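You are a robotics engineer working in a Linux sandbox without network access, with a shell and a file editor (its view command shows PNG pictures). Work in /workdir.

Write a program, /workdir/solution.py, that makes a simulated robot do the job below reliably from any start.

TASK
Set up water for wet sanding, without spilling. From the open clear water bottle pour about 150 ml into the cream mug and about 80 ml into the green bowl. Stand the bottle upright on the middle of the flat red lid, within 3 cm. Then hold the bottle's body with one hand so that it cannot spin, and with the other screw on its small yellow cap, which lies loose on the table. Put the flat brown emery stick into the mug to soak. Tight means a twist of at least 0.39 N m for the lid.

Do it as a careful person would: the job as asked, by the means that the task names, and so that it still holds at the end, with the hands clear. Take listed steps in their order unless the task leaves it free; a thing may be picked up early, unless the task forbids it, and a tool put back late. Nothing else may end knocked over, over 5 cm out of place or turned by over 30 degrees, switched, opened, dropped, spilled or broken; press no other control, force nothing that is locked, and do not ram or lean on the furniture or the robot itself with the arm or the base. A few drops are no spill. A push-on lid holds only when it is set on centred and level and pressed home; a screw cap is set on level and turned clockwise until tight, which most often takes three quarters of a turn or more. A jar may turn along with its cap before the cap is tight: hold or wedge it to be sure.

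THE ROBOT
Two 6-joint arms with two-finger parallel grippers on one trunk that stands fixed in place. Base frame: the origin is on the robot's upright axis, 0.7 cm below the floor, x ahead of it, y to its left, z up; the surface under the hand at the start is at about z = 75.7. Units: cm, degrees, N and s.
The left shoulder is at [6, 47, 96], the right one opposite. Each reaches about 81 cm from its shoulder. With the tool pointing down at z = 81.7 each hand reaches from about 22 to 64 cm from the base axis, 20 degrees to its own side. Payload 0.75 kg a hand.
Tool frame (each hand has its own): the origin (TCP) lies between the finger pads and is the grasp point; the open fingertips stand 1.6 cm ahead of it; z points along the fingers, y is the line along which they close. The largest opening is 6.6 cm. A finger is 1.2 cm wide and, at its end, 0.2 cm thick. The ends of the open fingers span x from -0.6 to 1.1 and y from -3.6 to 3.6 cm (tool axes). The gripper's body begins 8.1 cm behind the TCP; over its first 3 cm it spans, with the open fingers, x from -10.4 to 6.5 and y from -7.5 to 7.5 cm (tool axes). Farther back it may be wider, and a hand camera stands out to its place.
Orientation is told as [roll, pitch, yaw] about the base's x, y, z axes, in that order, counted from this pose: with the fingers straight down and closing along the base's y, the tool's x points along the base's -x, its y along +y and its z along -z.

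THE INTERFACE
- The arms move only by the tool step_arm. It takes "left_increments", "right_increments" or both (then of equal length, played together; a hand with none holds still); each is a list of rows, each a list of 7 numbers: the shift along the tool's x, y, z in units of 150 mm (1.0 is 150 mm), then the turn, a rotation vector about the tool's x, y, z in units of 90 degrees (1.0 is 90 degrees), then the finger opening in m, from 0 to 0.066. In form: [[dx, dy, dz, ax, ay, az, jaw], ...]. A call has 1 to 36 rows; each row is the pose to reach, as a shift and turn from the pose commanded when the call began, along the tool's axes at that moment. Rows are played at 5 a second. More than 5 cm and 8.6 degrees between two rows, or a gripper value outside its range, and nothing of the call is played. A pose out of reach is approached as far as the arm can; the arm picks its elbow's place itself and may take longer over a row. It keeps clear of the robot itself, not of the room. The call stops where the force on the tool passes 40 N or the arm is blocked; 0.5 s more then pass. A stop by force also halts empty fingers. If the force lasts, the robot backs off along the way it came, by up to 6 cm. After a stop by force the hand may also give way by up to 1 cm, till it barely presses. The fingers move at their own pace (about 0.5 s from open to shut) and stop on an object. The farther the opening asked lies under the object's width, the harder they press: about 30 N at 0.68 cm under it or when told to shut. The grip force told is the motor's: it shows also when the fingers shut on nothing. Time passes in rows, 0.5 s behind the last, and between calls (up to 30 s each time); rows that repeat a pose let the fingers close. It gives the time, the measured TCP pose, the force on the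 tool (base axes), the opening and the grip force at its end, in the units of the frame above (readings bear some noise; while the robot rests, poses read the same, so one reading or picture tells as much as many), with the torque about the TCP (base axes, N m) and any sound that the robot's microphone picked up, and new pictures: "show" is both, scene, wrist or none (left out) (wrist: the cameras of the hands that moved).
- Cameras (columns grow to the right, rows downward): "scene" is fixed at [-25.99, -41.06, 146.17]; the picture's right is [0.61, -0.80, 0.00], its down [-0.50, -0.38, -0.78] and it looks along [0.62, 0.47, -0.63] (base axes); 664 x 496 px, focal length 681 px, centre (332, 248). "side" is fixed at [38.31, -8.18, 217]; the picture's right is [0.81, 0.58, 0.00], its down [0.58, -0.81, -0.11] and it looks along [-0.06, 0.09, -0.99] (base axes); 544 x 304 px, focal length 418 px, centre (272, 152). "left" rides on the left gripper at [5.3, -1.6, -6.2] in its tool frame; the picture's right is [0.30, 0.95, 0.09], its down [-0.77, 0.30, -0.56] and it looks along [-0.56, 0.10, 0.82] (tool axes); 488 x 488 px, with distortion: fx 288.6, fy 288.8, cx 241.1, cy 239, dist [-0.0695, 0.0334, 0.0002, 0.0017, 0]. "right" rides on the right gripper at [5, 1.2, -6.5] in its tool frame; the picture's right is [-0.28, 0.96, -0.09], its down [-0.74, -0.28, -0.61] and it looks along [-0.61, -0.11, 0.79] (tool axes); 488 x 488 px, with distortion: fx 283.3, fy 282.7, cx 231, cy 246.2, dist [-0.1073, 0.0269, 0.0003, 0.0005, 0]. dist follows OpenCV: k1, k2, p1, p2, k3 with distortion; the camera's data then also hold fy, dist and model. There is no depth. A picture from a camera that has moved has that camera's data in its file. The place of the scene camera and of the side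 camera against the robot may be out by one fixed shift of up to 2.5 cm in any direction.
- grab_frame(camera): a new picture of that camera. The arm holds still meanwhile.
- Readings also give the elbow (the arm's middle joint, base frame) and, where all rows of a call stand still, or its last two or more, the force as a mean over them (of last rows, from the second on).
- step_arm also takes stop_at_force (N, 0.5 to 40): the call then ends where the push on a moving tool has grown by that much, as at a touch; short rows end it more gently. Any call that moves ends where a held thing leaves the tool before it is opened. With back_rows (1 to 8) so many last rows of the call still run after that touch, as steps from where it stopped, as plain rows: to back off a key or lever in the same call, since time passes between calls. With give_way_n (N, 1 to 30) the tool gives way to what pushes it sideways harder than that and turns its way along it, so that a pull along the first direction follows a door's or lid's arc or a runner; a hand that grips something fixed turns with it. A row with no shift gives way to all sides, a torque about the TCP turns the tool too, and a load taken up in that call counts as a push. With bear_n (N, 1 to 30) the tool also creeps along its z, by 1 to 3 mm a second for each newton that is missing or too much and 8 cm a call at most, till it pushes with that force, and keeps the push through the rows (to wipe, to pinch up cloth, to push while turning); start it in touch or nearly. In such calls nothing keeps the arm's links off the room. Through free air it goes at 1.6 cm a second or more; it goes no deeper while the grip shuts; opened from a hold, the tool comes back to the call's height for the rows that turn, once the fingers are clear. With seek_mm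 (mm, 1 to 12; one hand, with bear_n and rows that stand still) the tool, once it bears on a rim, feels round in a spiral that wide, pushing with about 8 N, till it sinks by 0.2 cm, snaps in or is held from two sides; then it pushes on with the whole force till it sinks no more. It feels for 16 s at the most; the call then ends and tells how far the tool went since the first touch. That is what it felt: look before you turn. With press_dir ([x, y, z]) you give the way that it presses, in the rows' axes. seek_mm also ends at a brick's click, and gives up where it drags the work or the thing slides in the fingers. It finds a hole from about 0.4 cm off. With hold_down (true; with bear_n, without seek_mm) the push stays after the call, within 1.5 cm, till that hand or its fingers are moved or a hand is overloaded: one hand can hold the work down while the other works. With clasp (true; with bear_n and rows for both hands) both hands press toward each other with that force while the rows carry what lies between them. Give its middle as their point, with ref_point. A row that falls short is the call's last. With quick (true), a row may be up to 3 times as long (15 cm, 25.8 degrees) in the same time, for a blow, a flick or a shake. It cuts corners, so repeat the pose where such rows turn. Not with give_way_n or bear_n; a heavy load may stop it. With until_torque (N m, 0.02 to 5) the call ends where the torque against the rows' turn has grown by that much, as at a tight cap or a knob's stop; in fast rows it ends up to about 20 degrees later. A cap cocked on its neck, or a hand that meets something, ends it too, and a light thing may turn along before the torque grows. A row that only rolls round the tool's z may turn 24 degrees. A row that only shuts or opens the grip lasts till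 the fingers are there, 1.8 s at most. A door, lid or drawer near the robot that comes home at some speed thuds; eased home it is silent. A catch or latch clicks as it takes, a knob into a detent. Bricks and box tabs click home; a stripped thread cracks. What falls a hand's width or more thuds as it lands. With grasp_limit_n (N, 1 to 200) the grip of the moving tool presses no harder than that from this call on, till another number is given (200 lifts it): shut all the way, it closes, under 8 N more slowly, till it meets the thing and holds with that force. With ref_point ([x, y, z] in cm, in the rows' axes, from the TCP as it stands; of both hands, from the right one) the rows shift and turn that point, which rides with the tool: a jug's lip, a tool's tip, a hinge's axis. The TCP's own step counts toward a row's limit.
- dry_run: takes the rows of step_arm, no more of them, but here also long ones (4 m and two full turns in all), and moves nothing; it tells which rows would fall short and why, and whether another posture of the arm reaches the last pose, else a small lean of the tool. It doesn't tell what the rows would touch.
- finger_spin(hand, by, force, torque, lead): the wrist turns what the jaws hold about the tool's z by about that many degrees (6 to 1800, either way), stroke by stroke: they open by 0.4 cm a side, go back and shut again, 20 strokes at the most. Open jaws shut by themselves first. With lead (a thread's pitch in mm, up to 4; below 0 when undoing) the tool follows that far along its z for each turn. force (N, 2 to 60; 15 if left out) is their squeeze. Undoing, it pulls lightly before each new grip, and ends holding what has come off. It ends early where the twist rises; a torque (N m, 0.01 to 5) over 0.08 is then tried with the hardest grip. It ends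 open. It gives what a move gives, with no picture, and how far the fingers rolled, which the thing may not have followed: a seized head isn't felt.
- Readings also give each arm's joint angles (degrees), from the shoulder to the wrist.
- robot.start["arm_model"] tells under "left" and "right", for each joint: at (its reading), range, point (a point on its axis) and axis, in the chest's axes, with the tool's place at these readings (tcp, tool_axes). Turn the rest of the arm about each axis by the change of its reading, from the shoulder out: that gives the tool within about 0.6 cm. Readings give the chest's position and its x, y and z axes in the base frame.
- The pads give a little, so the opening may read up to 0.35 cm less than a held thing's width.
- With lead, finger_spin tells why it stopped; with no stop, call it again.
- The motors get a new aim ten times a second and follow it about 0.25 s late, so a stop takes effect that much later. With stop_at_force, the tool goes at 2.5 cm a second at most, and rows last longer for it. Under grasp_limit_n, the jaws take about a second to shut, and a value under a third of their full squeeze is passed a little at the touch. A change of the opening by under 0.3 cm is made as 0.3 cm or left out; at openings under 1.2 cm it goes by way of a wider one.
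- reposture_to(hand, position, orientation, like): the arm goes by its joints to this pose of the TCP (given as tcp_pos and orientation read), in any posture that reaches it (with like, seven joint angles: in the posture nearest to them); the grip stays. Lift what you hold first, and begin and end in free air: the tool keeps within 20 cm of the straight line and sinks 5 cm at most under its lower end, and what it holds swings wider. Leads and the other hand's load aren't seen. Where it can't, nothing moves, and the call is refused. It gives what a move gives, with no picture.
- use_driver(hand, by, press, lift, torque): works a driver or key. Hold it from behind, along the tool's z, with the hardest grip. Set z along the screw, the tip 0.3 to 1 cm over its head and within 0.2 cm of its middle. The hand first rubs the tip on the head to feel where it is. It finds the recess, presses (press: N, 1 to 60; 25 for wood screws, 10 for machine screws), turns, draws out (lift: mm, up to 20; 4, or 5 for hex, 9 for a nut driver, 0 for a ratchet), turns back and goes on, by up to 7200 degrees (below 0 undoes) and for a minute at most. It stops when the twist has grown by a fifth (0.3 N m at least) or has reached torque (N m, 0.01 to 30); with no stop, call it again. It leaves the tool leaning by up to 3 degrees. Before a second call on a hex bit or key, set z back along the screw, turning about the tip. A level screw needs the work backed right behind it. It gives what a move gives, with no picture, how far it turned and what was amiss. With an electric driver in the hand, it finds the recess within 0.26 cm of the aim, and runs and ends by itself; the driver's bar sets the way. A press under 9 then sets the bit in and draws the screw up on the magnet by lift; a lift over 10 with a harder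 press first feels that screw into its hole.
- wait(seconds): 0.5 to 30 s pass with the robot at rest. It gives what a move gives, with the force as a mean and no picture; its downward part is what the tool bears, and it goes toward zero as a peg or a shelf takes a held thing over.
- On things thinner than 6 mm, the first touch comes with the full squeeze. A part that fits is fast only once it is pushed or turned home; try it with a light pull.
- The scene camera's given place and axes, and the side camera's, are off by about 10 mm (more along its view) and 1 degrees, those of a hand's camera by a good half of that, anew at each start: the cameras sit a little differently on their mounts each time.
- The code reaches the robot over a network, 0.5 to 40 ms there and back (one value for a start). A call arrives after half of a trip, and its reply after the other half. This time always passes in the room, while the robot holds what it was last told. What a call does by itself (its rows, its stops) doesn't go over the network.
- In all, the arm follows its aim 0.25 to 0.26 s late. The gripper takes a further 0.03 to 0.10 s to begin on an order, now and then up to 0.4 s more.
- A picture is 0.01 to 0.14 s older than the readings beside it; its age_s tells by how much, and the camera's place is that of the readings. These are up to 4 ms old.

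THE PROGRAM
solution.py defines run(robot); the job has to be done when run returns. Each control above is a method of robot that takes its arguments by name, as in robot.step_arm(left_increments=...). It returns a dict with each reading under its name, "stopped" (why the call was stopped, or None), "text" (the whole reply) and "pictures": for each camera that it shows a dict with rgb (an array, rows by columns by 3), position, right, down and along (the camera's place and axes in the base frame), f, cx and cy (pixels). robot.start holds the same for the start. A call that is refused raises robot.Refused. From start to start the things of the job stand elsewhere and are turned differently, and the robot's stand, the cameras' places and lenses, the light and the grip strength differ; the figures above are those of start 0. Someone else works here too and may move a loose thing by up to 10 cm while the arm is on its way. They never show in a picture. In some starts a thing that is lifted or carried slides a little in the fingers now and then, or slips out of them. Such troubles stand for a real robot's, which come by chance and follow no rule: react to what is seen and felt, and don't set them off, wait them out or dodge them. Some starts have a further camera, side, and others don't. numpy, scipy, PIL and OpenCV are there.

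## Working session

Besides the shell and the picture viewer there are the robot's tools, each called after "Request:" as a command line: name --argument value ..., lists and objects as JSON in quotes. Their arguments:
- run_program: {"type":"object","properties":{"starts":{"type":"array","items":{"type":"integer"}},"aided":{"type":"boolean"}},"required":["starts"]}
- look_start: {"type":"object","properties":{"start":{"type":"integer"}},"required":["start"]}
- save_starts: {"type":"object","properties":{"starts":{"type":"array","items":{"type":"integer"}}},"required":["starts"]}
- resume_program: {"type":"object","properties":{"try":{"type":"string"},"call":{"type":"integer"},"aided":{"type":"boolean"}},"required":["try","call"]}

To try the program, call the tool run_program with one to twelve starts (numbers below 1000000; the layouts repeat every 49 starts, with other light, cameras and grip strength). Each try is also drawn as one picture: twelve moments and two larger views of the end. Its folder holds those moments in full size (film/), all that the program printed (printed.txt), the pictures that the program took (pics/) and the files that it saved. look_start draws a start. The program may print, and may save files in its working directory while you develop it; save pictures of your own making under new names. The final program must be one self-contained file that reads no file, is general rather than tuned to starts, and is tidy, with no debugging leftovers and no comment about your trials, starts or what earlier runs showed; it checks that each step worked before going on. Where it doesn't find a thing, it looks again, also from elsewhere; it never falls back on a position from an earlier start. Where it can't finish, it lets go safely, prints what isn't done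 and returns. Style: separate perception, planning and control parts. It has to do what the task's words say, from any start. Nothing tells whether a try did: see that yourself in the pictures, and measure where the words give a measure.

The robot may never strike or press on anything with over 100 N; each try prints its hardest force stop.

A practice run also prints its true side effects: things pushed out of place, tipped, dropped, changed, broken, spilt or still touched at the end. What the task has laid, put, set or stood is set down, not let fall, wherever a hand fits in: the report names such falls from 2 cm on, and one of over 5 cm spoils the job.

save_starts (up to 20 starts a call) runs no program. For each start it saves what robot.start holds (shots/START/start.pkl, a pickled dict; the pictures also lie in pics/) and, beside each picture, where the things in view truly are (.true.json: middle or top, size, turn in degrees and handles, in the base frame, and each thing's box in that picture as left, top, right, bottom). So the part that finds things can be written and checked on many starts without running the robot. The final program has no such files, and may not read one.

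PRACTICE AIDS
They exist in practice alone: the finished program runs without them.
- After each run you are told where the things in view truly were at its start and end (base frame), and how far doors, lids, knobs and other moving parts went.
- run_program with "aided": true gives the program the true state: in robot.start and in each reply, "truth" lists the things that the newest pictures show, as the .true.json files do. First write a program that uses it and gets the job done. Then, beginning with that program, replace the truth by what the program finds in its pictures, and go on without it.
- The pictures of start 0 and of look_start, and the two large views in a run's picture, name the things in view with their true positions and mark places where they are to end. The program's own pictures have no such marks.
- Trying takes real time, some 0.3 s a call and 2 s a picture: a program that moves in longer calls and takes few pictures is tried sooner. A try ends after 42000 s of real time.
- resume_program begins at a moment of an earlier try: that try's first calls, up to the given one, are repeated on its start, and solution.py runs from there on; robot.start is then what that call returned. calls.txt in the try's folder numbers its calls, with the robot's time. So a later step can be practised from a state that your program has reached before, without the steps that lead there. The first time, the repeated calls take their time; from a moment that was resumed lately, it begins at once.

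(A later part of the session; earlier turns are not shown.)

```bash
cd /workdir; cat src/80_job* src/90_steps*
```

```text
# ---------------------------------------------------------------- control: looking and handling

SQUEEZES = {"bottle": 22, "cap": 15, "stick": 20}


class Worker:
    """Both arms and all cameras: finds things, picks them up and sets them down."""

    def __init__(self, robot):
        self.link = Link(robot)
        self.world = World({side: Kinematics(side, robot.start) for side in MIRROR})
        self.arms = {side: Arm(side, self.world, self.link) for side in MIRROR}
        for side, arm in self.arms.items():
            arm.other = self.arms[OTHER[side]]
        self.fixed = [source for source in robot.start["pictures"] if source not in MIRROR]
        self.sure_of = None

    def pictures(self, *sources):
        for picture in self.world.slack:
            picture.tints.clear()
        replies = [(source, self.link.call("grab_frame", camera=source)) for source in sources]
        return [self.world.develop(source, reply["pictures"][source], self.link.readings) for source, reply in replies]

    def survey(self):
        """Look over the table from above with both hands until every thing is found."""
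        world, start = self.world, self.link.readings
        pictures = [world.develop(source, data, start) for source, data in start["pictures"].items()]
        world.build(pictures)
        for spread in (10, 25, 45):
            middle = np.median([world.foot(name) for name in world.places] or [[38, 0, NOMINAL_TABLE]], axis=0)
            for arm in self.arms.values():
                arm.other.park()
                seen_from = []
                for across in np.linspace(spread, -spread, 5):
                    plan = plan_view(arm, middle + across * EY, (42, 52, 65), (60, 72, 48, 38), arm.other, None, seen_from)
                    if plan.side:
                        arm.travel(plan.joints[0])
                        seen_from.append(arm.joints)
                        pictures += self.pictures(arm.side)
            arm.park()
            pictures += self.pictures(*self.fixed)
            world.build(pictures)
            if len(world.places) == len(SHAPES):
                break
        else:
            raise Failed("not found: " + ", ".join(set(SHAPES) - set(world.places)))
        for name in ("mug", "stick"):
            world.find_handle(name, pictures)
        world.learn_cloth(pictures)
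        world.map_table(pictures)

    def glance(self, arm, name, fixed=True):
        """Update the world by new pictures. Tells whether this hand's camera shows the thing."""
        world = self.world
        pictures = self.pictures(arm.side, *(self.fixed if fixed else ()))
        if arm.load:
            seen = seen_in_hand(pictures[0], arm.load, arm.held)
            arm.hold(arm.load, arm.grip if seen is None else inv(seen) @ arm.tool)
        world.put(name, *world.places[name].where)
        shown = False
        for thing in sorted(set(world.places) - {arm.load, arm.other.load}):
            before = world.places[thing]
            found = world.observe(thing, pictures, needed=0.6, within=14)
            shown |= thing == name and any(sighting.picture is pictures[0] for sighting in found)
            if world.places[thing] is not before and thing in world.handles:
                world.find_handle(thing, pictures)
        world.adjust()
        return shown

    def find(self, name):
        """Look for a thing around its last place, from ever farther off, until a hand camera shows it."""
        world, pictures, seen_from = self.world, [], []
        for distance in (28, 32, 40, 50, 55, 60):
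            plan = cheapest(plan_view(arm, world.frame(name)[:3, 3], (distance, distance + 10), (65, 80, 50, 36),
                                      arm.other, name, [q for side, q in seen_from if side == arm.side])
                            for arm in self.arms.values() if not arm.load)
            if plan.side:
                self.arms[plan.side].travel(plan.joints[0])
                seen_from.append((plan.side, plan.joints[0]))
                pictures += self.pictures(plan.side)
            found = world.observe(name, pictures + self.pictures(*self.fixed), needed=0.7, within=distance / 2)
            if any(sighting.picture.source in MIRROR for sighting in found):
                break
        if not found:
            raise Failed(f"the {name} is not to be seen")
        self.sure_of = name
        world.adjust()
        if name in world.handles:
            world.find_handle(name, pictures)

    def locate(self, arm, name):
        if not self.glance(arm, name):
            self.find(name)

    def look_around(self, arm, point, subject):
        """Pictures of a point from two sides."""
        pictures = []
        for _ in range(2):
            plan = plan_view(arm, point, (20, 27, 35), (25, 40), arm.other, subject, [p.joints for p in pictures])
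            if plan.side:
                arm.travel(plan.joints[0])
            pictures += self.pictures(arm.side)
        return pictures

    def reach(self, arm, name, plan, opening):
        """Bring the open fingers round a thing, guided by the hand camera. Tells whether it was still there."""
        world, way = self.world, inv(self.world.stand(name)) @ plan.tools
        if abs(arm.opening - opening) > 0.3:
            arm.set_jaw(opening, 1)
        arm.travel(plan.joints[0])
        for stage in (0, 1):
            shown = self.glance(arm, name, fixed=stage == 0) or stage == 1 or self.sure_of == name
            near, grip = world.stand(name) @ way[1:3]
            if not shown or norm(small_vector(inv(grip) @ plan.tools[2]) / np.repeat([1, 5], 3)) > 1.3:
                arm.line(plan.tools[0])
                self.find(name)
                return False
            arm.line(near, pace=1.0)
        self.sure_of = None
        arm.settle(near, 0.2)
        arm.line(grip, pace=0.5)
        arm.settle(grip, 0.2)
        return True

    def grasp(self, arm, name):
        arm.set_jaw(0, 5, grasp_limit_n=SQUEEZES[name])
        grip = inv(self.world.stand(name)) @ arm.tool
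        if not SHAPES[name].long:
            grip = spun(EZ, 90 - heading(grip[:3, 1])) @ grip
        arm.hold(name, shifted(grip, -grip[1, 3] * EY))

    def let_go(self, arm, plan=None):
        """Open the fingers and draw back the way they came."""
        way = plan.tools if plan else way_to_grip(arm.load, arm.grip)
        look, near = arm.tool @ inv(way[2]) @ way[:2]
        arm.set_jaw(OPENINGS.get(arm.load) or min(arm.opening + 1.5, OPEN))
        arm.hold(None, None)
        arm.line(near, pace=0.6)
        arm.line(look)

    def pick_up(self, name, plan):
        arm = self.arms[plan.side]
        arm.other.park()
        if not self.reach(arm, name, plan, OPENINGS[name]):
            return
        self.grasp(arm, name)
        if arm.grips_something():
            arm.line(shifted(arm.tool, 7 * EZ), pace=1.0)
        if not arm.grips_something():
            self.let_go(arm)
            self.find(name)

    def set_down(self, arm, plan):
        """Set the thing held on its stand and let go of it."""
        stand = plan.tools[2] @ inv(arm.grip)
        arm.other.park()
        arm.travel(plan.joints[1])
        arm.line(shifted(plan.tools[2], 1.2 * EZ), pace=1.0)
        arm.settle(shifted(plan.tools[2], 1.2 * EZ), 0.2)
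        arm.line(shifted(plan.tools[2], -(0.8 if arm.load == "bottle" else 0.15) * EZ), pace=0.25, free=False)
        height = stand[2, 3] - self.world.table_height
        self.world.put(arm.load, *arm.held[:2, 3], height * (height > 1), heading(stand[:3, 0]))
        if arm.load in self.world.handles:
            self.world.handles[arm.load] = heading(stand[:3, 0])
        self.let_go(arm)

    def take(self, name, use):
        """Get a thing into a hand that can make this use of it, setting it down for a new grip if need be."""
        arms = list(self.arms.values())
        for tries in range(8):
            holder = next((arm for arm in arms if arm.load == name), None)
            if holder:
                direct, plan = use(holder), Plan()
                if not direct.side or (tries < 3 and direct.cost > min(use_costs(holder.other, name, use)) + 5):
                    plan = relay(arms, name, use, free_stands(self.world, name))(holder)
                if plan.cost < direct.cost + 7 * (name != "bottle"):
                    self.set_down(holder, plan)
                elif direct.side:
                    return holder, direct
            else:
                plan = plan_taking(arms, name, use)
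                if plan.side:
                    self.pick_up(name, plan)
            if not plan.side:
                break
        raise Failed(f"the {name} could not be taken in a way that serves")

    def bring(self, name, use, target):
        """Carry a thing to where its use begins, and correct the plan by a look at it and at the target."""
        for _ in range(4):
            arm, plan = self.take(name, use)
            way = shifted(plan.tools @ inv(arm.grip), -self.world.foot(target))
            arm.other.park()
            arm.travel(plan.joints[0])
            self.locate(arm, target)
            tools = shifted(way, self.world.foot(target)) @ arm.grip
            if norm(tools[-1] - plan.tools[-1]) < 1.5:
                return arm, plan._replace(tools=tools)
        raise Failed(f"the {name} could not be brought to the {target}")

    def recover(self):
        """After a step went wrong, look for anything that has left the fingers."""
        for arm in self.arms.values():
            name = arm.load
            if name and not arm.grips_something():
                self.world.put(name, *arm.held[:2, 3], yaw=heading(arm.held[:3, 0]))
                arm.hold(None, None).set_jaw(OPEN)
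                arm.line(shifted(arm.tool, 5 * EZ))
                self.find(name)

    def retire(self):
        """Set down on bare cloth whatever is still held, and draw both arms back."""
        for arm in sorted(self.arms.values(), key=lambda arm: not arm.load):
            with suppress(Failed):
                if arm.load:
                    stands = [self.world.stand(arm.load), *free_stands(self.world, arm.load)]
                    plan = plan_approach(arm, arm.load, [arm.grip], stands)
                    if plan.side:
                        self.set_down(arm, plan)
            with suppress(Failed):
                arm.park()


# ---------------------------------------------------------------- control: the steps of the job

class Job(Worker):
    def __init__(self, robot):
        super().__init__(robot)
        self.poured, self.dry_tilt = dict.fromkeys(PORTIONS, 0.0), 66.0

    def make_room(self):
        """Lay the cap or the stick aside if the bottle, once on the lid, might keep the hands from it."""
        arms = list(self.arms.values())
        for name, use in (("cap", plan_capping), ("stick", plan_soaking)):
            later = self.world.supposing("bottle", *bottle_stand(self.world)[:2, 3], LID_HEIGHT, margin=0.5)
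            takers = [arm.supposing(world=later) for arm in arms]
            if not plan_taking(takers, name, use).side:
                aside = relay(takers, name, use, free_stands(self.world, name))
                if any(plan_grasp(arm, name, aside).side for arm in arms):
                    self.set_down(*self.take(name, aside))

    def pour(self, vessel):
        """One hand tips the bottle while the other hand's camera reads the level; a short portion is topped up."""
        world = self.world
        arm, plan = self.bring("bottle", pouring(self.arms.values(), vessel), vessel)
        watcher, planned = arm.other, world.foot(vessel)
        toward, spin = (choices[plan.index] for choices in POUR_CHOICES)
        view = plan_watching(watcher, vessel, toward, arm.supposing(joints=plan.joints))
        if not view.side:
            raise Failed(f"the free hand cannot look into the {vessel}")
        watcher.travel(view.joints[0])
        arm.line(plan.tools[0])
        if not self.glance(watcher, vessel, fixed=False) or norm(world.foot(vessel) - planned) > 2:
            raise Failed(f"the {vessel} is not where it was")
        first = world.newest[watcher.side]
        first.hide(carry(arm.held, BOTTLE_OUTLINE), 2)
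        gauge = Gauge(vessel, world.foot(vessel), first, self.poured[vessel])
        for enough in (0.92, 0.9, 0.88, 0.85):
            self.tip(arm, gauge, lambda tilts: tipped_bottle(world, vessel, toward, spin, tilts) @ arm.grip)
            arm.call("wait", seconds=2)
            self.poured[vessel] = np.median([self.measure(arm, gauge) for _ in range(3)])
            if self.poured[vessel] > enough * PORTIONS[vessel]:
                return
        raise Failed(f"the {vessel} got only about {self.poured[vessel]:.0f} ml")

    def measure(self, arm, gauge):
        """The vessel's content, by a new picture from the hand that does not hold the bottle."""
        picture = self.pictures(arm.other.side)[0]
        picture.hide(carry(arm.held, BOTTLE_OUTLINE), 2)
        if not gauge.shows_vessel(picture):
            raise Failed(f"the {gauge.vessel} is no longer seen under the bottle")
        return gauge.read(picture)

    def tip(self, arm, gauge, tools_at):
        """Tip the bottle a little further with each picture, more slowly toward the end, and then back."""
        vessel = gauge.vessel
        first, last = LIP_WAYS[vessel][[0, -1], 0]
        tilt, readings = self.dry_tilt, [self.poured[vessel]]
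        try:
            arm.line(*tools_at(np.linspace(first, tilt, 8)), pace=1.0)
            for _ in range(120):
                self.poured[vessel], flow = trend(readings)
                missing = PORTIONS[vessel] - self.poured[vessel]
                if missing < AFTERFLOWS[vessel] * flow or tilt > last + 3:
                    break
                if flow > 2:
                    self.dry_tilt = tilt - 4
                wanted = np.clip(missing / 6, 4, 9)
                ml_per_degree = np.interp(tilt, (72, 80), (7, 20))
                tilt += np.clip(2 * wanted - flow, 0, wanted) / ml_per_degree
                arm.play(arm.follow(tools_at(np.array([tilt]))), free=False)
                readings.append(self.measure(arm, gauge))
        finally:
            arm.play(arm.follow(tools_at(np.linspace(tilt - 5, first, 8))))

    def on_lid(self):
        offset = self.world.foot("bottle") - self.world.foot("lid")
        return norm(offset[:2]) < 2.7 and not any(arm.load == "bottle" for arm in self.arms.values())

    def stand_bottle(self):
        if self.on_lid():
            return
        arm, plan = self.bring("bottle", plan_standing, "lid")
        self.set_down(arm, plan)
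        self.locate(arm, "bottle")
        if not self.on_lid():
            raise Failed("the bottle stands off the lid's middle")

    def set_cap(self):
        """Dab the cap on the neck, at spots around its aim if need be, until it sinks over the rim."""
        world = self.world
        arm, plan = self.bring("cap", plan_capping, "bottle")
        arm.other.park()
        arm.line(plan.tools[1])
        heights = []
        for offset in [0 * EX, *circle(0.2, 0, 4), 0 * EX, *circle(0.36, 0, 7)]:
            seat = shifted(plan.tools[2], offset)
            arm.line(shifted(seat, 1.7 * EZ), pace=0.5)
            arm.line(shifted(seat, 1.0 * EZ), pace=0.3)
            arm.line(shifted(seat, -0.5 * EZ), pace=0.2, free=False)
            heights.append(arm.tool[2, 3] - seat[2, 3])
            if heights[-1] < max(0.25, np.median(heights) - 0.35):
                break
            arm.line(shifted(arm.tool, EZ), pace=0.3)
        else:
            arm.line(plan.tools[0])
            raise Failed("the cap does not sink over the neck")
        self.let_go(arm, plan)
        world.put("cap", *world.foot("bottle")[:2])
        if not shows_cap(self.pictures(arm.side)[0], world.stand("bottle")):
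            self.find("cap")
            raise Failed("the cap did not stay on the neck")
        del world.places["cap"]
        world.shapes["bottle"] = CAPPED_BOTTLE

    def screw_cap(self):
        """One hand holds the bottle where it stands while the other turns the cap."""
        hold = cheapest(plan_steadying(arm, arm.other) for arm in self.arms.values())
        if not hold.side or any(arm.load for arm in self.arms.values()):
            return self.screw_cap_aloft()
        holder = self.arms[hold.side]
        holder.other.park()
        if not self.reach(holder, "bottle", hold, OPEN):
            raise Failed("the bottle was not where it had been")
        try:
            holder.set_jaw(0, 5, grasp_limit_n=SQUEEZES["bottle"])
            self.turn_cap(holder)
        finally:
            self.let_go(holder, hold)
        self.locate(holder, "bottle")

    def screw_cap_aloft(self):
        """Where only one hand reaches the lid, it holds the bottle out to the other."""
        holder, plan = self.take("bottle", plan_offering)
        holder.travel(plan.joints[2])
        grip, taken_from = holder.grip, self.world.places["bottle"]
        self.world.put("bottle", *holder.held[:3, 3] - self.world.table_height * EZ)
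        try:
            self.turn_cap(holder.hold(None, None))
        finally:
            holder.hold("bottle", grip)
            self.world.places["bottle"] = taken_from

    def turn_cap(self, holder):
        spinner = holder.other
        plan = plan_screwing(spinner, holder)
        if abs(holder.opening - WIDTHS["bottle"]) > 0.9 or not plan.side:
            raise Failed("the bottle is not held well")
        self.sure_of = "bottle"
        if not self.reach(spinner, "bottle", plan, OPENINGS["cap"]):
            raise Failed("the cap was not seen on the bottle")
        try:
            self.tighten(spinner)
        finally:
            self.let_go(spinner, plan)
            spinner.park()

    def stroke(self, arm, seat, degrees, squeeze, torque):
        """Turn the cap once and take the open fingers back. Tells how far it went and whether the torque was met."""
        arm.settle(seat, 0.25)
        arm.set_jaw(0, 4, grasp_limit_n=squeeze)
        if abs(arm.opening - WIDTHS["cap"]) > 0.4:
            raise Failed("the fingers missed the cap")
        before = arm.joints[5]
        met = arm.roll(degrees, abs(degrees) / 8, until_torque=torque)
        turned = (arm.joints[5] - before) * MIRROR[arm.side]
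        arm.set_jaw(4.0, 2)
        arm.roll(-turned, 15)
        return turned, met

    def tighten(self, arm):
        """Run the cap down with a light grip, then twist it home with a firm one. If it binds early, back off first."""
        seat, total = arm.tool, 0.0
        for _ in range(20):
            turned, met = self.stroke(arm, shifted(seat, -min(total, 270) / 900 * EZ), STROKE, 15, 0.15)
            total += turned
            if met and total > 130:
                break
            if met:
                for _ in range(int(total / STROKE) + 2):
                    self.stroke(arm, seat, -STROKE, 20, 0.6)
                total = 0.0
        else:
            raise Failed("the cap does not run down its thread")
        if not any(self.stroke(arm, shifted(seat, -0.3 * EZ), 18, 45, torque)[1]
                   for torque in (CAP_TORQUE, CAP_TORQUE, 0.48, 0.43)):
            raise Failed("the cap does not get tight")

    def soak_stick(self):
        arm, plan = self.bring("stick", plan_soaking, "mug")
        arm.other.park()
        arm.line(plan.tools[0])
        arm.line(*plan.tools[1:3], pace=0.8, free=False)
        if not arm.grips_something():
            raise Failed("the stick left the fingers")
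        mug, yaw = self.world.foot("mug"), heading(arm.held[:3, 0])
        arm.set_jaw(OPENINGS["stick"], 5)
        arm.hold(None, None).line(plan.tools[3], pace=0.8)
        self.world.put("stick", *mug[:2], 15.0, yaw)
        self.world.handles["stick"] = yaw
        if not shows_stick(self.look_around(arm, mug + 12 * EZ, "stick"), mug):
            self.world.put("stick", *mug[:2])
            self.find("stick")
            raise Failed("the stick does not stand in the mug")

    def attempt(self, step):
        """Do a step, trying again if it goes wrong."""
        for tries_left in range(4, -1, -1):
            try:
                return step()
            except Failed:
                with suppress(Failed):
                    self.recover()
                if not tries_left:
                    raise


def run(robot):
    job = Job(robot)
    steps = [("find the things", job.survey),
             ("make room", job.make_room),
             ("pour into the mug", partial(job.pour, "mug")),
             ("pour into the bowl", partial(job.pour, "bowl")),
             ("stand the bottle on the lid", job.stand_bottle),
             ("set the cap on", job.set_cap),
             ("screw the cap tight", job.screw_cap),
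             ("leave the bottle on the lid's middle", job.stand_bottle),
             ("put the stick into the mug", job.soak_stick)]
    try:
        while steps:
            job.attempt(steps[0][1])
            del steps[0]
        print("Done: about {mug:.0f} ml in the mug and {bowl:.0f} ml in the bowl.".format(**job.poured))
    except Failed as failure:
        print(f"Not done: {', '.join(name for name, _ in steps)} ({failure}).")
    job.retire()
```

```bash
cd /workdir; cat src/30_world* src/10_geometry*
```

```text
# ---------------------------------------------------------------- perception: the world from many pictures

GRID = np.dstack(np.mgrid[10:100, -105:105]).astype(float)


class Mark:
    """One resting place of a thing: x, y, height of its foot over the table, and yaw."""

    def __init__(self, name, where):
        self.name, self.where, self.sightings = name, np.array(where, float), []
        self.expected = self.where.copy()


class World:
    """Where the things are, found together with the errors of the cameras and of the arms' readings."""

    SOURCES = ("left", "right", "scene", "side")
    # Likely errors of a source: joint offsets, pose of the arm's base, pose of the camera on its mount.
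    ARM_ERRORS = [0.8, 0.8, 0.8, 2.5, 2.5, 2.5, 0.4, 0.4, 0.3, 0.35, 0.35, 0.01, 0.6, 0.6, 0.8, 0.7, 0.7, 0.7]
    FIXED_ERRORS = [1e-3] * 12 + [2.0, 2.0, 2.5, 1.2, 1.2, 1.2]
    POSTURE_ERRORS = [0.08, 0.08, 0.08, 0.25, 0.25, 0.25]
    SHAPE_ERRORS = np.array([0.04, 0.04, 0.04, 0.7, 0.7, 0.5])

    def __init__(self, kinematics):
        self.kinematics = kinematics
        self.mounts, self.cloths = {}, {}
        self.errors = np.zeros((len(self.SOURCES), 18))
        self.table = np.array([[NOMINAL_TABLE]])
        self.marks, self.places, self.fingers = [], {}, []
        self.slack, self.newest = {}, {}
        self.shapes, self.handles = dict(SHAPES), {}
        self.free_spots, self.clutter, self.margin = None, None, 0.0

    @property
    def table_height(self):
        return self.table[0, 0]

    def tool(self, side, joints):
        """The tool's true pose at these joint readings."""
        offsets, base, slack = self.arm_errors(side)
        return base @ self.kinematics[side].forward(joints + offsets) @ slack

    def arm_errors(self, side):
        errors, shoulder = self.errors[self.SOURCES.index(side)], self.kinematics[side].shoulder
        slack = self.slack.get(self.newest.get(side), np.zeros(6))
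        return errors[:6], pose(shoulder) @ small_pose(errors[6:12]) @ pose(-shoulder), small_pose(slack)

    def mount(self, source):
        return self.mounts[source] @ small_pose(self.errors[self.SOURCES.index(source), 12:])

    def holders(self, pictures, slack):
        """The pose of what carries the camera, for each of the pictures."""
        frames = np.tile(np.eye(4), (len(pictures), 1, 1))
        for side, arm in self.kinematics.items():
            own = [i for i, picture in enumerate(pictures) if picture.source == side]
            if own:
                offsets, base, _ = self.arm_errors(side)
                frames[own] = base @ arm.forward([pictures[i].joints + offsets for i in own]) @ small_pose(slack[own])
        return frames

    def develop(self, source, data, readings):
        """Turn a camera's reply into a picture that knows its pose and what its fingers hide."""
        picture = Picture(source, data, readings, self.cloths.get(source))
        holder = read_tool(readings, source) if source in MIRROR else np.eye(4)
        self.mounts.setdefault(source, inv(holder) @ picture.frame)
        self.newest[source] = picture
        holder = self.holders([picture], np.zeros((1, 6)))[0]
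        picture.frame = holder @ self.mount(source)
        if source in MIRROR:
            if not self.cloths:
                sighting = Sighting(picture, Fingers(picture.jaw), holder, 36)
                if sighting.fit > 0.6:
                    self.fingers.append(sighting)
                    holder = sighting.frame
            for sign in (1, -1):
                picture.hide(carry(holder, (FINGER_CORNERS + EY * picture.jaw / 2) * [1, sign, 1]))
        return picture

    def foot(self, name):
        x, y, height, _ = self.places[name].where
        return np.array([x, y, self.table_height + height])

    def frame(self, name):
        return pose(self.foot(name) + self.shapes[name].lift * EZ, turn(EZ, self.places[name].where[3]))

    def stand(self, name):
        """The frame at a thing's foot, with x toward its handle."""
        return pose(self.foot(name), turn(EZ, self.handles.get(name, self.places[name].where[3])))

    def put(self, name, x, y, height=0.0, yaw=0.0):
        """Begin a new resting place, which pictures have yet to pin down."""
        self.places[name] = Mark(name, [x, y, height, yaw if SHAPES[name].long else 0.0])
        self.marks.append(self.places[name])

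    def supposing(self, name, *where, margin=0.0):
        """A world for planning, in which one thing stands elsewhere and all are larger by a margin."""
        world = copy.copy(self)
        world.places, world.marks, world.margin = dict(self.places), [], margin
        world.put(name, *where)
        return world

    def track(self, name, pictures, tolerance):
        """Sightings of a thing at the place where it is believed to be."""
        shape, guess, found = self.shapes[name], self.frame(name), []
        for picture in pictures:
            if picture.shows(picture.project(carry(guess, shape.points))).mean() > 0.35:
                found.append(Sighting(picture, shape, guess, picture.pixels_for(tolerance, guess)))
        return [s for s in found if s.good and s.distance(guess[:3, 3]) < tolerance]

    def discover(self, name, pictures, tolerance, within):
        """The best set of sightings, one to a picture, that agree on a place."""
        last = self.foot(name) if name in self.places else np.zeros(3)
        found = [s for picture in pictures for s in search(picture, name, self.table_height, last, within)]
        found = sorted((s for s in found if not self.explained(s)), key=lambda s: s.cover)
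        groups = [list({s.picture: s for s in found if s.distance(seed.place[:3, 3]) < tolerance}.values())
                  for seed in found]
        return max(groups, key=support, default=[])

    def explained(self, sighting):
        """Whether another thing was sighted better at the same spot of the same picture."""
        ray = sighting.in_camera[:3, 3]
        return any(other.picture is sighting.picture and other.shape is not sighting.shape
                   and other.cover > sighting.cover - 0.1 and angle_between(ray, other.in_camera[:3, 3]) < 1
                   for mark in self.places.values() for other in mark.sightings)

    def observe(self, name, pictures, tolerance=1.2, needed=1.0, within=np.inf):
        """Add what the pictures show of a thing, which may have been moved, and return those sightings."""
        found = self.track(name, pictures, tolerance) if name in self.places else []
        if support(found) < needed:
            elsewhere = self.discover(name, pictures, tolerance, within)
            if support(elsewhere) >= needed:
                found, best = elsewhere, max(elsewhere, key=lambda s: s.cover).place
                self.put(name, *best[:2, 3], yaw=heading(best[:3, 0]))
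        if found:
            mark = self.places[name]
            mark.sightings = [s for s in mark.sightings if s.picture not in pictures] + found
        return found

    def find_handle(self, name, pictures):
        """Note the direction of the mug's handle, or of the stick's bare wooden end."""
        shape, frame = SHAPES[name], self.frame(name)
        turns = np.arange(0, 360, 180 if shape.long else 10)
        votes = np.zeros(len(turns))
        for sighting in self.places[name].sightings:
            picture = sighting.picture
            if picture in pictures:
                pixels = picture.project(carry(frame @ pose(axes=turn(EZ, turns)), shape.handle))
                tint = picture.tint(shape.seed).copy()
                if shape.hollow:
                    body = cv2.convexHull(picture.project(carry(frame, shape.points)).astype(np.int32))
                    cv2.fillConvexPoly(tint, body, 0.3)
                votes += ((np.minimum(sample(tint, pixels), 0.8) - 0.3) * picture.shows(pixels)).sum(axis=1)
        self.handles[name] = self.places[name].where[3] + turns[votes.argmax()]

    def adjust(self, rounds=3):
        """Robust least squares over all sightings so far."""
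        marks = [mark for mark in self.marks if mark.sightings]
        sightings = [s for mark in marks for s in mark.sightings] + self.fingers
        if not marks:
            return
        pictures = list(dict.fromkeys(s.picture for s in sightings))
        view = np.array([pictures.index(s.picture) for s in sightings])
        source = np.array([self.SOURCES.index(s.picture.source) for s in sightings])
        owner = np.array([i for i, mark in enumerate(marks) for _ in mark.sightings] + [0] * len(self.fingers))
        things = len(sightings) - len(self.fingers)
        lifts = np.outer([s.shape.lift for s in sightings[:things]], EZ)
        where, expected = np.array([m.where for m in marks]), np.array([m.expected for m in marks])
        slack = np.array([self.slack.get(picture, np.zeros(6)) for picture in pictures])
        yaws = np.array([heading(s.place[:3, 0]) for s in sightings[:things]])
        flips = 180 * np.round((yaws - where[owner[:things], 3]) / 180)
        seen = inv([s.in_camera for s in sightings])
        rules = np.array([s.constraint(self.SHAPE_ERRORS) for s in sightings])

        def misfits():
            frames = self.holders(pictures, slack)[view]
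            mounts = np.array([self.mount(name) if name in self.mounts else np.eye(4) for name in self.SOURCES])
            cameras, at = frames @ mounts[source], where[owner[:things]]
            frames[:things] = pose(at[:, :3] + lifts + self.table_height * EZ, turn(EZ, at[:, 3] + flips))
            return np.einsum("nij,nj->ni", rules[..., :6], small_vector(seen @ inv(cameras) @ frames)) + rules[..., 6]

        likely = [[5, 5, 0.13 if m.expected[2] > 0 else 0.03, 30 if SHAPES[m.name].long else 0.01] for m in marks]
        solve_blocks(misfits, rounds, [
            (self.errors, source, 0, [self.ARM_ERRORS] * 2 + [self.FIXED_ERRORS] * 2),
            (slack, view, 0, self.POSTURE_ERRORS),
            (where, owner, expected, likely),
            (self.table, 0 * view, NOMINAL_TABLE, 2.0)])
        for mark, values in zip(marks, where):
            mark.where = values
        self.slack = dict(zip(pictures, slack))
        self.place_cameras(pictures)

    def place_cameras(self, pictures):
        slack = np.array([self.slack.get(picture, np.zeros(6)) for picture in pictures])
        for picture, holder in zip(pictures, self.holders(pictures, slack)):
            picture.frame = holder @ self.mount(picture.source)

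    def build(self, pictures):
        """Find all things afresh: the large ones first, which correct the cameras for the small ones."""
        self.marks, self.places = [], {}
        for names, tolerance in ((("lid", "bowl"), 8.0), (("mug", "cap"), 3.0), (SHAPES, 1.5), (SHAPES, 0.8)):
            for name in names:
                self.observe(name, pictures, tolerance)
            self.adjust(6)
            self.place_cameras(pictures)

    def map_table(self, pictures):
        """Find the bare cloth among the things of the job, and the distances to the clutter around them."""
        cells, layers = np.dstack([GRID, np.full(GRID.shape[:2], self.table_height)]), []
        for picture in pictures:
            pixels = picture.project(cells)
            r, g, b = (sample(layer, pixels) for layer in picture.logarithms())
            layers.append(np.ma.masked_array([r - g, g - b, g], [~picture.shows(pixels)] * 3))
        red, yellow, bright = np.ma.median(np.ma.stack(layers), axis=0)
        odd = (abs(red) > 0.12) | (abs(yellow) > 0.055) | (bright < -0.6)
        near = np.min([footprint_gap(cells, self.stand(name), *BLOCKS[name][:3]) for name in self.places], axis=0)
        known = (near < 4.5) | (GRID[..., 0] < BENCH_EDGE + 6)
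        small = odd.filled(False) & ~known
        large = ndimage.binary_opening(ndimage.binary_fill_holes(small), np.ones((5, 5)))
        self.clutter = [(ndimage.distance_transform_edt(~mask), height) for mask, height in ((small, 1.5), (large, 6.0))]
        among = np.zeros(GRID.shape[:2], np.uint8)
        corners = np.array([(self.foot(name)[:2] - GRID[0, 0])[::-1] for name in self.places], np.int32)
        cv2.fillConvexPoly(among, cv2.convexHull(corners), 1)
        among = ndimage.distance_transform_edt(1 - among) < 3
        self.free_spots = cells[among & (self.clutter[0][0] > 4)]

    def learn_cloth(self, pictures):
        """Keep the cloth's colour in each camera, for pictures that show little of it."""
        for source in self.mounts:
            own = [picture for picture in pictures if picture.source == source]
            self.cloths[source] = np.median([unit(picture.cloth) for picture in own], axis=0)


def support(sightings):
    return sum(sighting.cover for sighting in sightings)


def solve_blocks(misfits, rounds, groups):
    """Gauss-Newton steps with outlier weights, changing the unknowns in place.

    A group is: unknowns (blocks by entries), the block that each misfit hangs on, expected values, likely errors.
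    """
    for left in range(rounds, 0, -1):
        base, columns = misfits(), []
        for values, block, _, _ in groups:
            slope = np.zeros(base.shape + values.shape)
            for k in range(values.shape[1]):
                values[:, k] += 1e-4
                slope[np.arange(len(base)), :, block, k] = (misfits() - base) * 1e4
                values[:, k] -= 1e-4
            columns.append(slope.reshape(base.shape + (-1,)))
        weights = 1 / np.sqrt(1 + (base**2).sum(axis=1, keepdims=True) / (9 * 4.0 ** max(left - 3, 0)))
        slope = (np.concatenate(columns, axis=2) * weights[..., None]).reshape(base.size, -1)
        stiffness = np.concatenate([np.broadcast_to(likely, v.shape).ravel() ** -2.0 for v, _, _, likely in groups])
        strain = np.concatenate([(values - expected).ravel() for values, _, expected, _ in groups])
        step = np.linalg.solve(slope.T @ slope + np.diag(stiffness),
                               slope.T @ (base * weights).ravel() + stiffness * strain)
        for values, _, _, _ in groups:
            values -= step[:values.size].reshape(values.shape)
            step = step[values.size:]


# ---------------------------------------------------------------- geometry

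EX, EY, EZ = np.eye(3)
TOOL_DOWN = np.diag([-1.0, 1.0, -1.0])
MIRROR = {"left": -1, "right": 1}
OTHER = {"left": "right", "right": "left"}


class Failed(Exception):
    """A step of the job could not be done."""


def unit(v):
    v = np.asarray(v, float)
    return v / np.maximum(norm(v, axis=-1, keepdims=True), 1e-12)


def turn(axis, degrees):
    """Rotation matrices about one axis, for one angle or an array of them."""
    x, y, z = unit(axis)
    k = np.array([[0, -z, y], [z, 0, -x], [-y, x, 0]])
    a = np.radians(degrees)[..., None, None]
    return np.eye(3) + np.sin(a) * k + (1 - np.cos(a)) * (k @ k)


def turn_by(vector):
    return Rotation.from_rotvec(vector, degrees=True).as_matrix()


def turn_of(matrix):
    return Rotation.from_matrix(matrix).as_rotvec(degrees=True)


def angle_between(a, b):
    return np.degrees(np.arctan2(norm(np.cross(a, b)), np.dot(a, b)))


def turn_onto(a, b):
    """The shortest rotation that takes direction a to direction b."""
    return turn(np.cross(a, b), angle_between(a, b))


def heading(v):
    return np.degrees(np.arctan2(v[1], v[0]))


def pose(position=(0, 0, 0), axes=np.eye(3)):
    position, axes = np.asarray(position, float), np.asarray(axes, float)
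    out = np.zeros(np.broadcast_shapes(position.shape[:-1], axes.shape[:-2]) + (4, 4))
    out[..., :3, :3], out[..., :3, 3], out[..., 3, 3] = axes, position, 1
    return out


def small_pose(x):
    """The pose given by a shift and a rotation vector."""
    return pose(x[..., :3], turn_by(x[..., 3:6]))


def small_vector(frame):
    return np.concatenate([frame[..., :3, 3], turn_of(frame[..., :3, :3])], axis=-1)


def shifted(frame, by):
    return pose(frame[..., :3, 3] + by, frame[..., :3, :3])


def carry(frame, points):
    """Points given in a frame (or in each of many), told in the frame's parent."""
    points = np.asarray(points, float)
    if points.ndim == 1:
        return frame[..., :3, :3] @ points + frame[..., :3, 3]
    return points @ np.swapaxes(frame[..., :3, :3], -1, -2) + frame[..., None, :3, 3]


def tool_axes(azimuth, pitch, roll=0.0):
    """Fingers toward an azimuth, pitched down; with no roll the hand camera is underneath."""
    return turn(EZ, azimuth) @ turn(EY, 90.0 + pitch) @ turn(EZ, roll)


def spun(axis, degrees):
    return pose(axes=turn(axis, degrees))


def combinations(*choices):
    """One flat array for each list of choices, which together run through all their combinations."""
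    return [grid.ravel() for grid in np.meshgrid(*choices, indexing="ij")]


def straight(a, b, step=2.0, step_degrees=5.0):
    """Poses on the straight way from a (left out) to b."""
    shift, spin = b[:3, 3] - a[:3, 3], turn_of(b[:3, :3] @ a[:3, :3].T)
    count = int(max(1, np.ceil(norm(shift) / step), np.ceil(norm(spin) / step_degrees)))
    t = np.arange(1, count + 1) / count
    return pose(a[:3, 3] + t[:, None] * shift, turn(spin, t * norm(spin)) @ a[:3, :3])


def through(frames, step=2.0, step_degrees=5.0):
    return np.concatenate([straight(a, b, step, step_degrees) for a, b in zip(frames, frames[1:])])


def circle(radius, height, count=48):
    a = np.linspace(0, 2 * np.pi, count, endpoint=False)
    return np.c_[radius * np.cos(a), radius * np.sin(a), np.full(count, height)]


def rounded_box(half_length, half_width, radius, height):
    ring = circle(radius, height) @ turn(EZ, 1.0)
    return ring + np.sign(ring) * [half_length - radius, half_width - radius, 0]


def footprint_gap(points, stand, half_length, half_width, radius):
    """Level distance from points to a rounded rectangle."""
    over = np.abs((points[..., :2] - stand[:2, 3]) @ stand[:2, :2]) - [half_length, half_width]
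    return np.hypot(np.maximum(over[..., 0], 0), np.maximum(over[..., 1], 0)) - radius


def ramp(value, low, high):
    return np.clip((value - low) / (high - low), 0, 1)


class Kinematics:
    """One arm: waist, shoulder, elbow and a roll-pitch-roll wrist."""

    def __init__(self, side, start):
        model = start["arm_model"][side]
        points = np.array(model["point"])
        self.mirror = MIRROR[side]
        self.shoulder = points[1] + np.round(start["chest position"], 1)
        upper = points[3] - points[1]
        self.upper, self.fore = norm(upper), norm(points[5] - points[3])
        self.hand = norm(model["tcp"] - points[5])
        outward = turn(EZ, self.mirror * model["at"][0]) @ EX
        self.crook = np.degrees(np.arctan2(upper @ outward, upper[2])) - model["at"][1]
        self.low, self.high = np.delete(model["range"], 2, axis=0).T

    def links(self, q):
        """Elbow, wrist and tool pose for joint angles q."""
        q, m = np.moveaxis(np.asarray(q, float), -1, 0), self.mirror
        waist = turn(EZ, m * q[0])
        elbow = self.shoulder + (waist @ turn(EY, q[1] + self.crook))[..., 2] * self.upper
        forearm = waist @ turn(EY, q[1] + q[2])
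        wrist = elbow + forearm[..., 2] * self.fore
        axes = forearm @ turn(EZ, m * q[3]) @ turn(EY, q[4]) @ turn(EZ, m * q[5])
        return elbow, wrist, pose(wrist + axes[..., 2] * self.hand, axes)

    def forward(self, q):
        return self.links(q)[2]

    def inverse(self, tool, bend):
        """Joint angles with the wrist bent to the side `bend` (+1 or -1); NaN where out of reach."""
        axes = tool[..., :3, :3]
        x, y, z = np.moveaxis(tool[..., :3, 3] - axes[..., 2] * self.hand - self.shoulder, -1, 0)
        far = np.sqrt(x * x + y * y + z * z)
        waist, lean = np.degrees(np.arctan2(y, x)), np.degrees(np.arccos(z / far))
        with np.errstate(invalid="ignore"):
            upper = lean - np.degrees(np.arccos((self.upper**2 + far**2 - self.fore**2) / (2 * self.upper * far)))
            fore = lean + np.degrees(np.arccos((self.fore**2 + far**2 - self.upper**2) / (2 * self.fore * far)))
        w = np.swapaxes(turn(EZ, waist) @ turn(EY, fore), -1, -2) @ axes
        first = np.degrees(np.arctan2(bend * w[..., 1, 2], bend * w[..., 0, 2]))
        pitch = bend * np.degrees(np.arccos(np.clip(w[..., 2, 2], -1, 1)))
        last = np.degrees(np.arctan2(bend * w[..., 2, 1], -bend * w[..., 2, 0]))
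        m, shoulder = self.mirror, upper - self.crook
        return np.stack([m * waist, shoulder, fore - shoulder, m * first, pitch, m * last], axis=-1)

    def margin(self, q):
        """Degrees left to the nearest joint limit; very negative where out of reach."""
        return np.nan_to_num(np.minimum(q - self.low, self.high - q), nan=-99.0).min(axis=-1)
```

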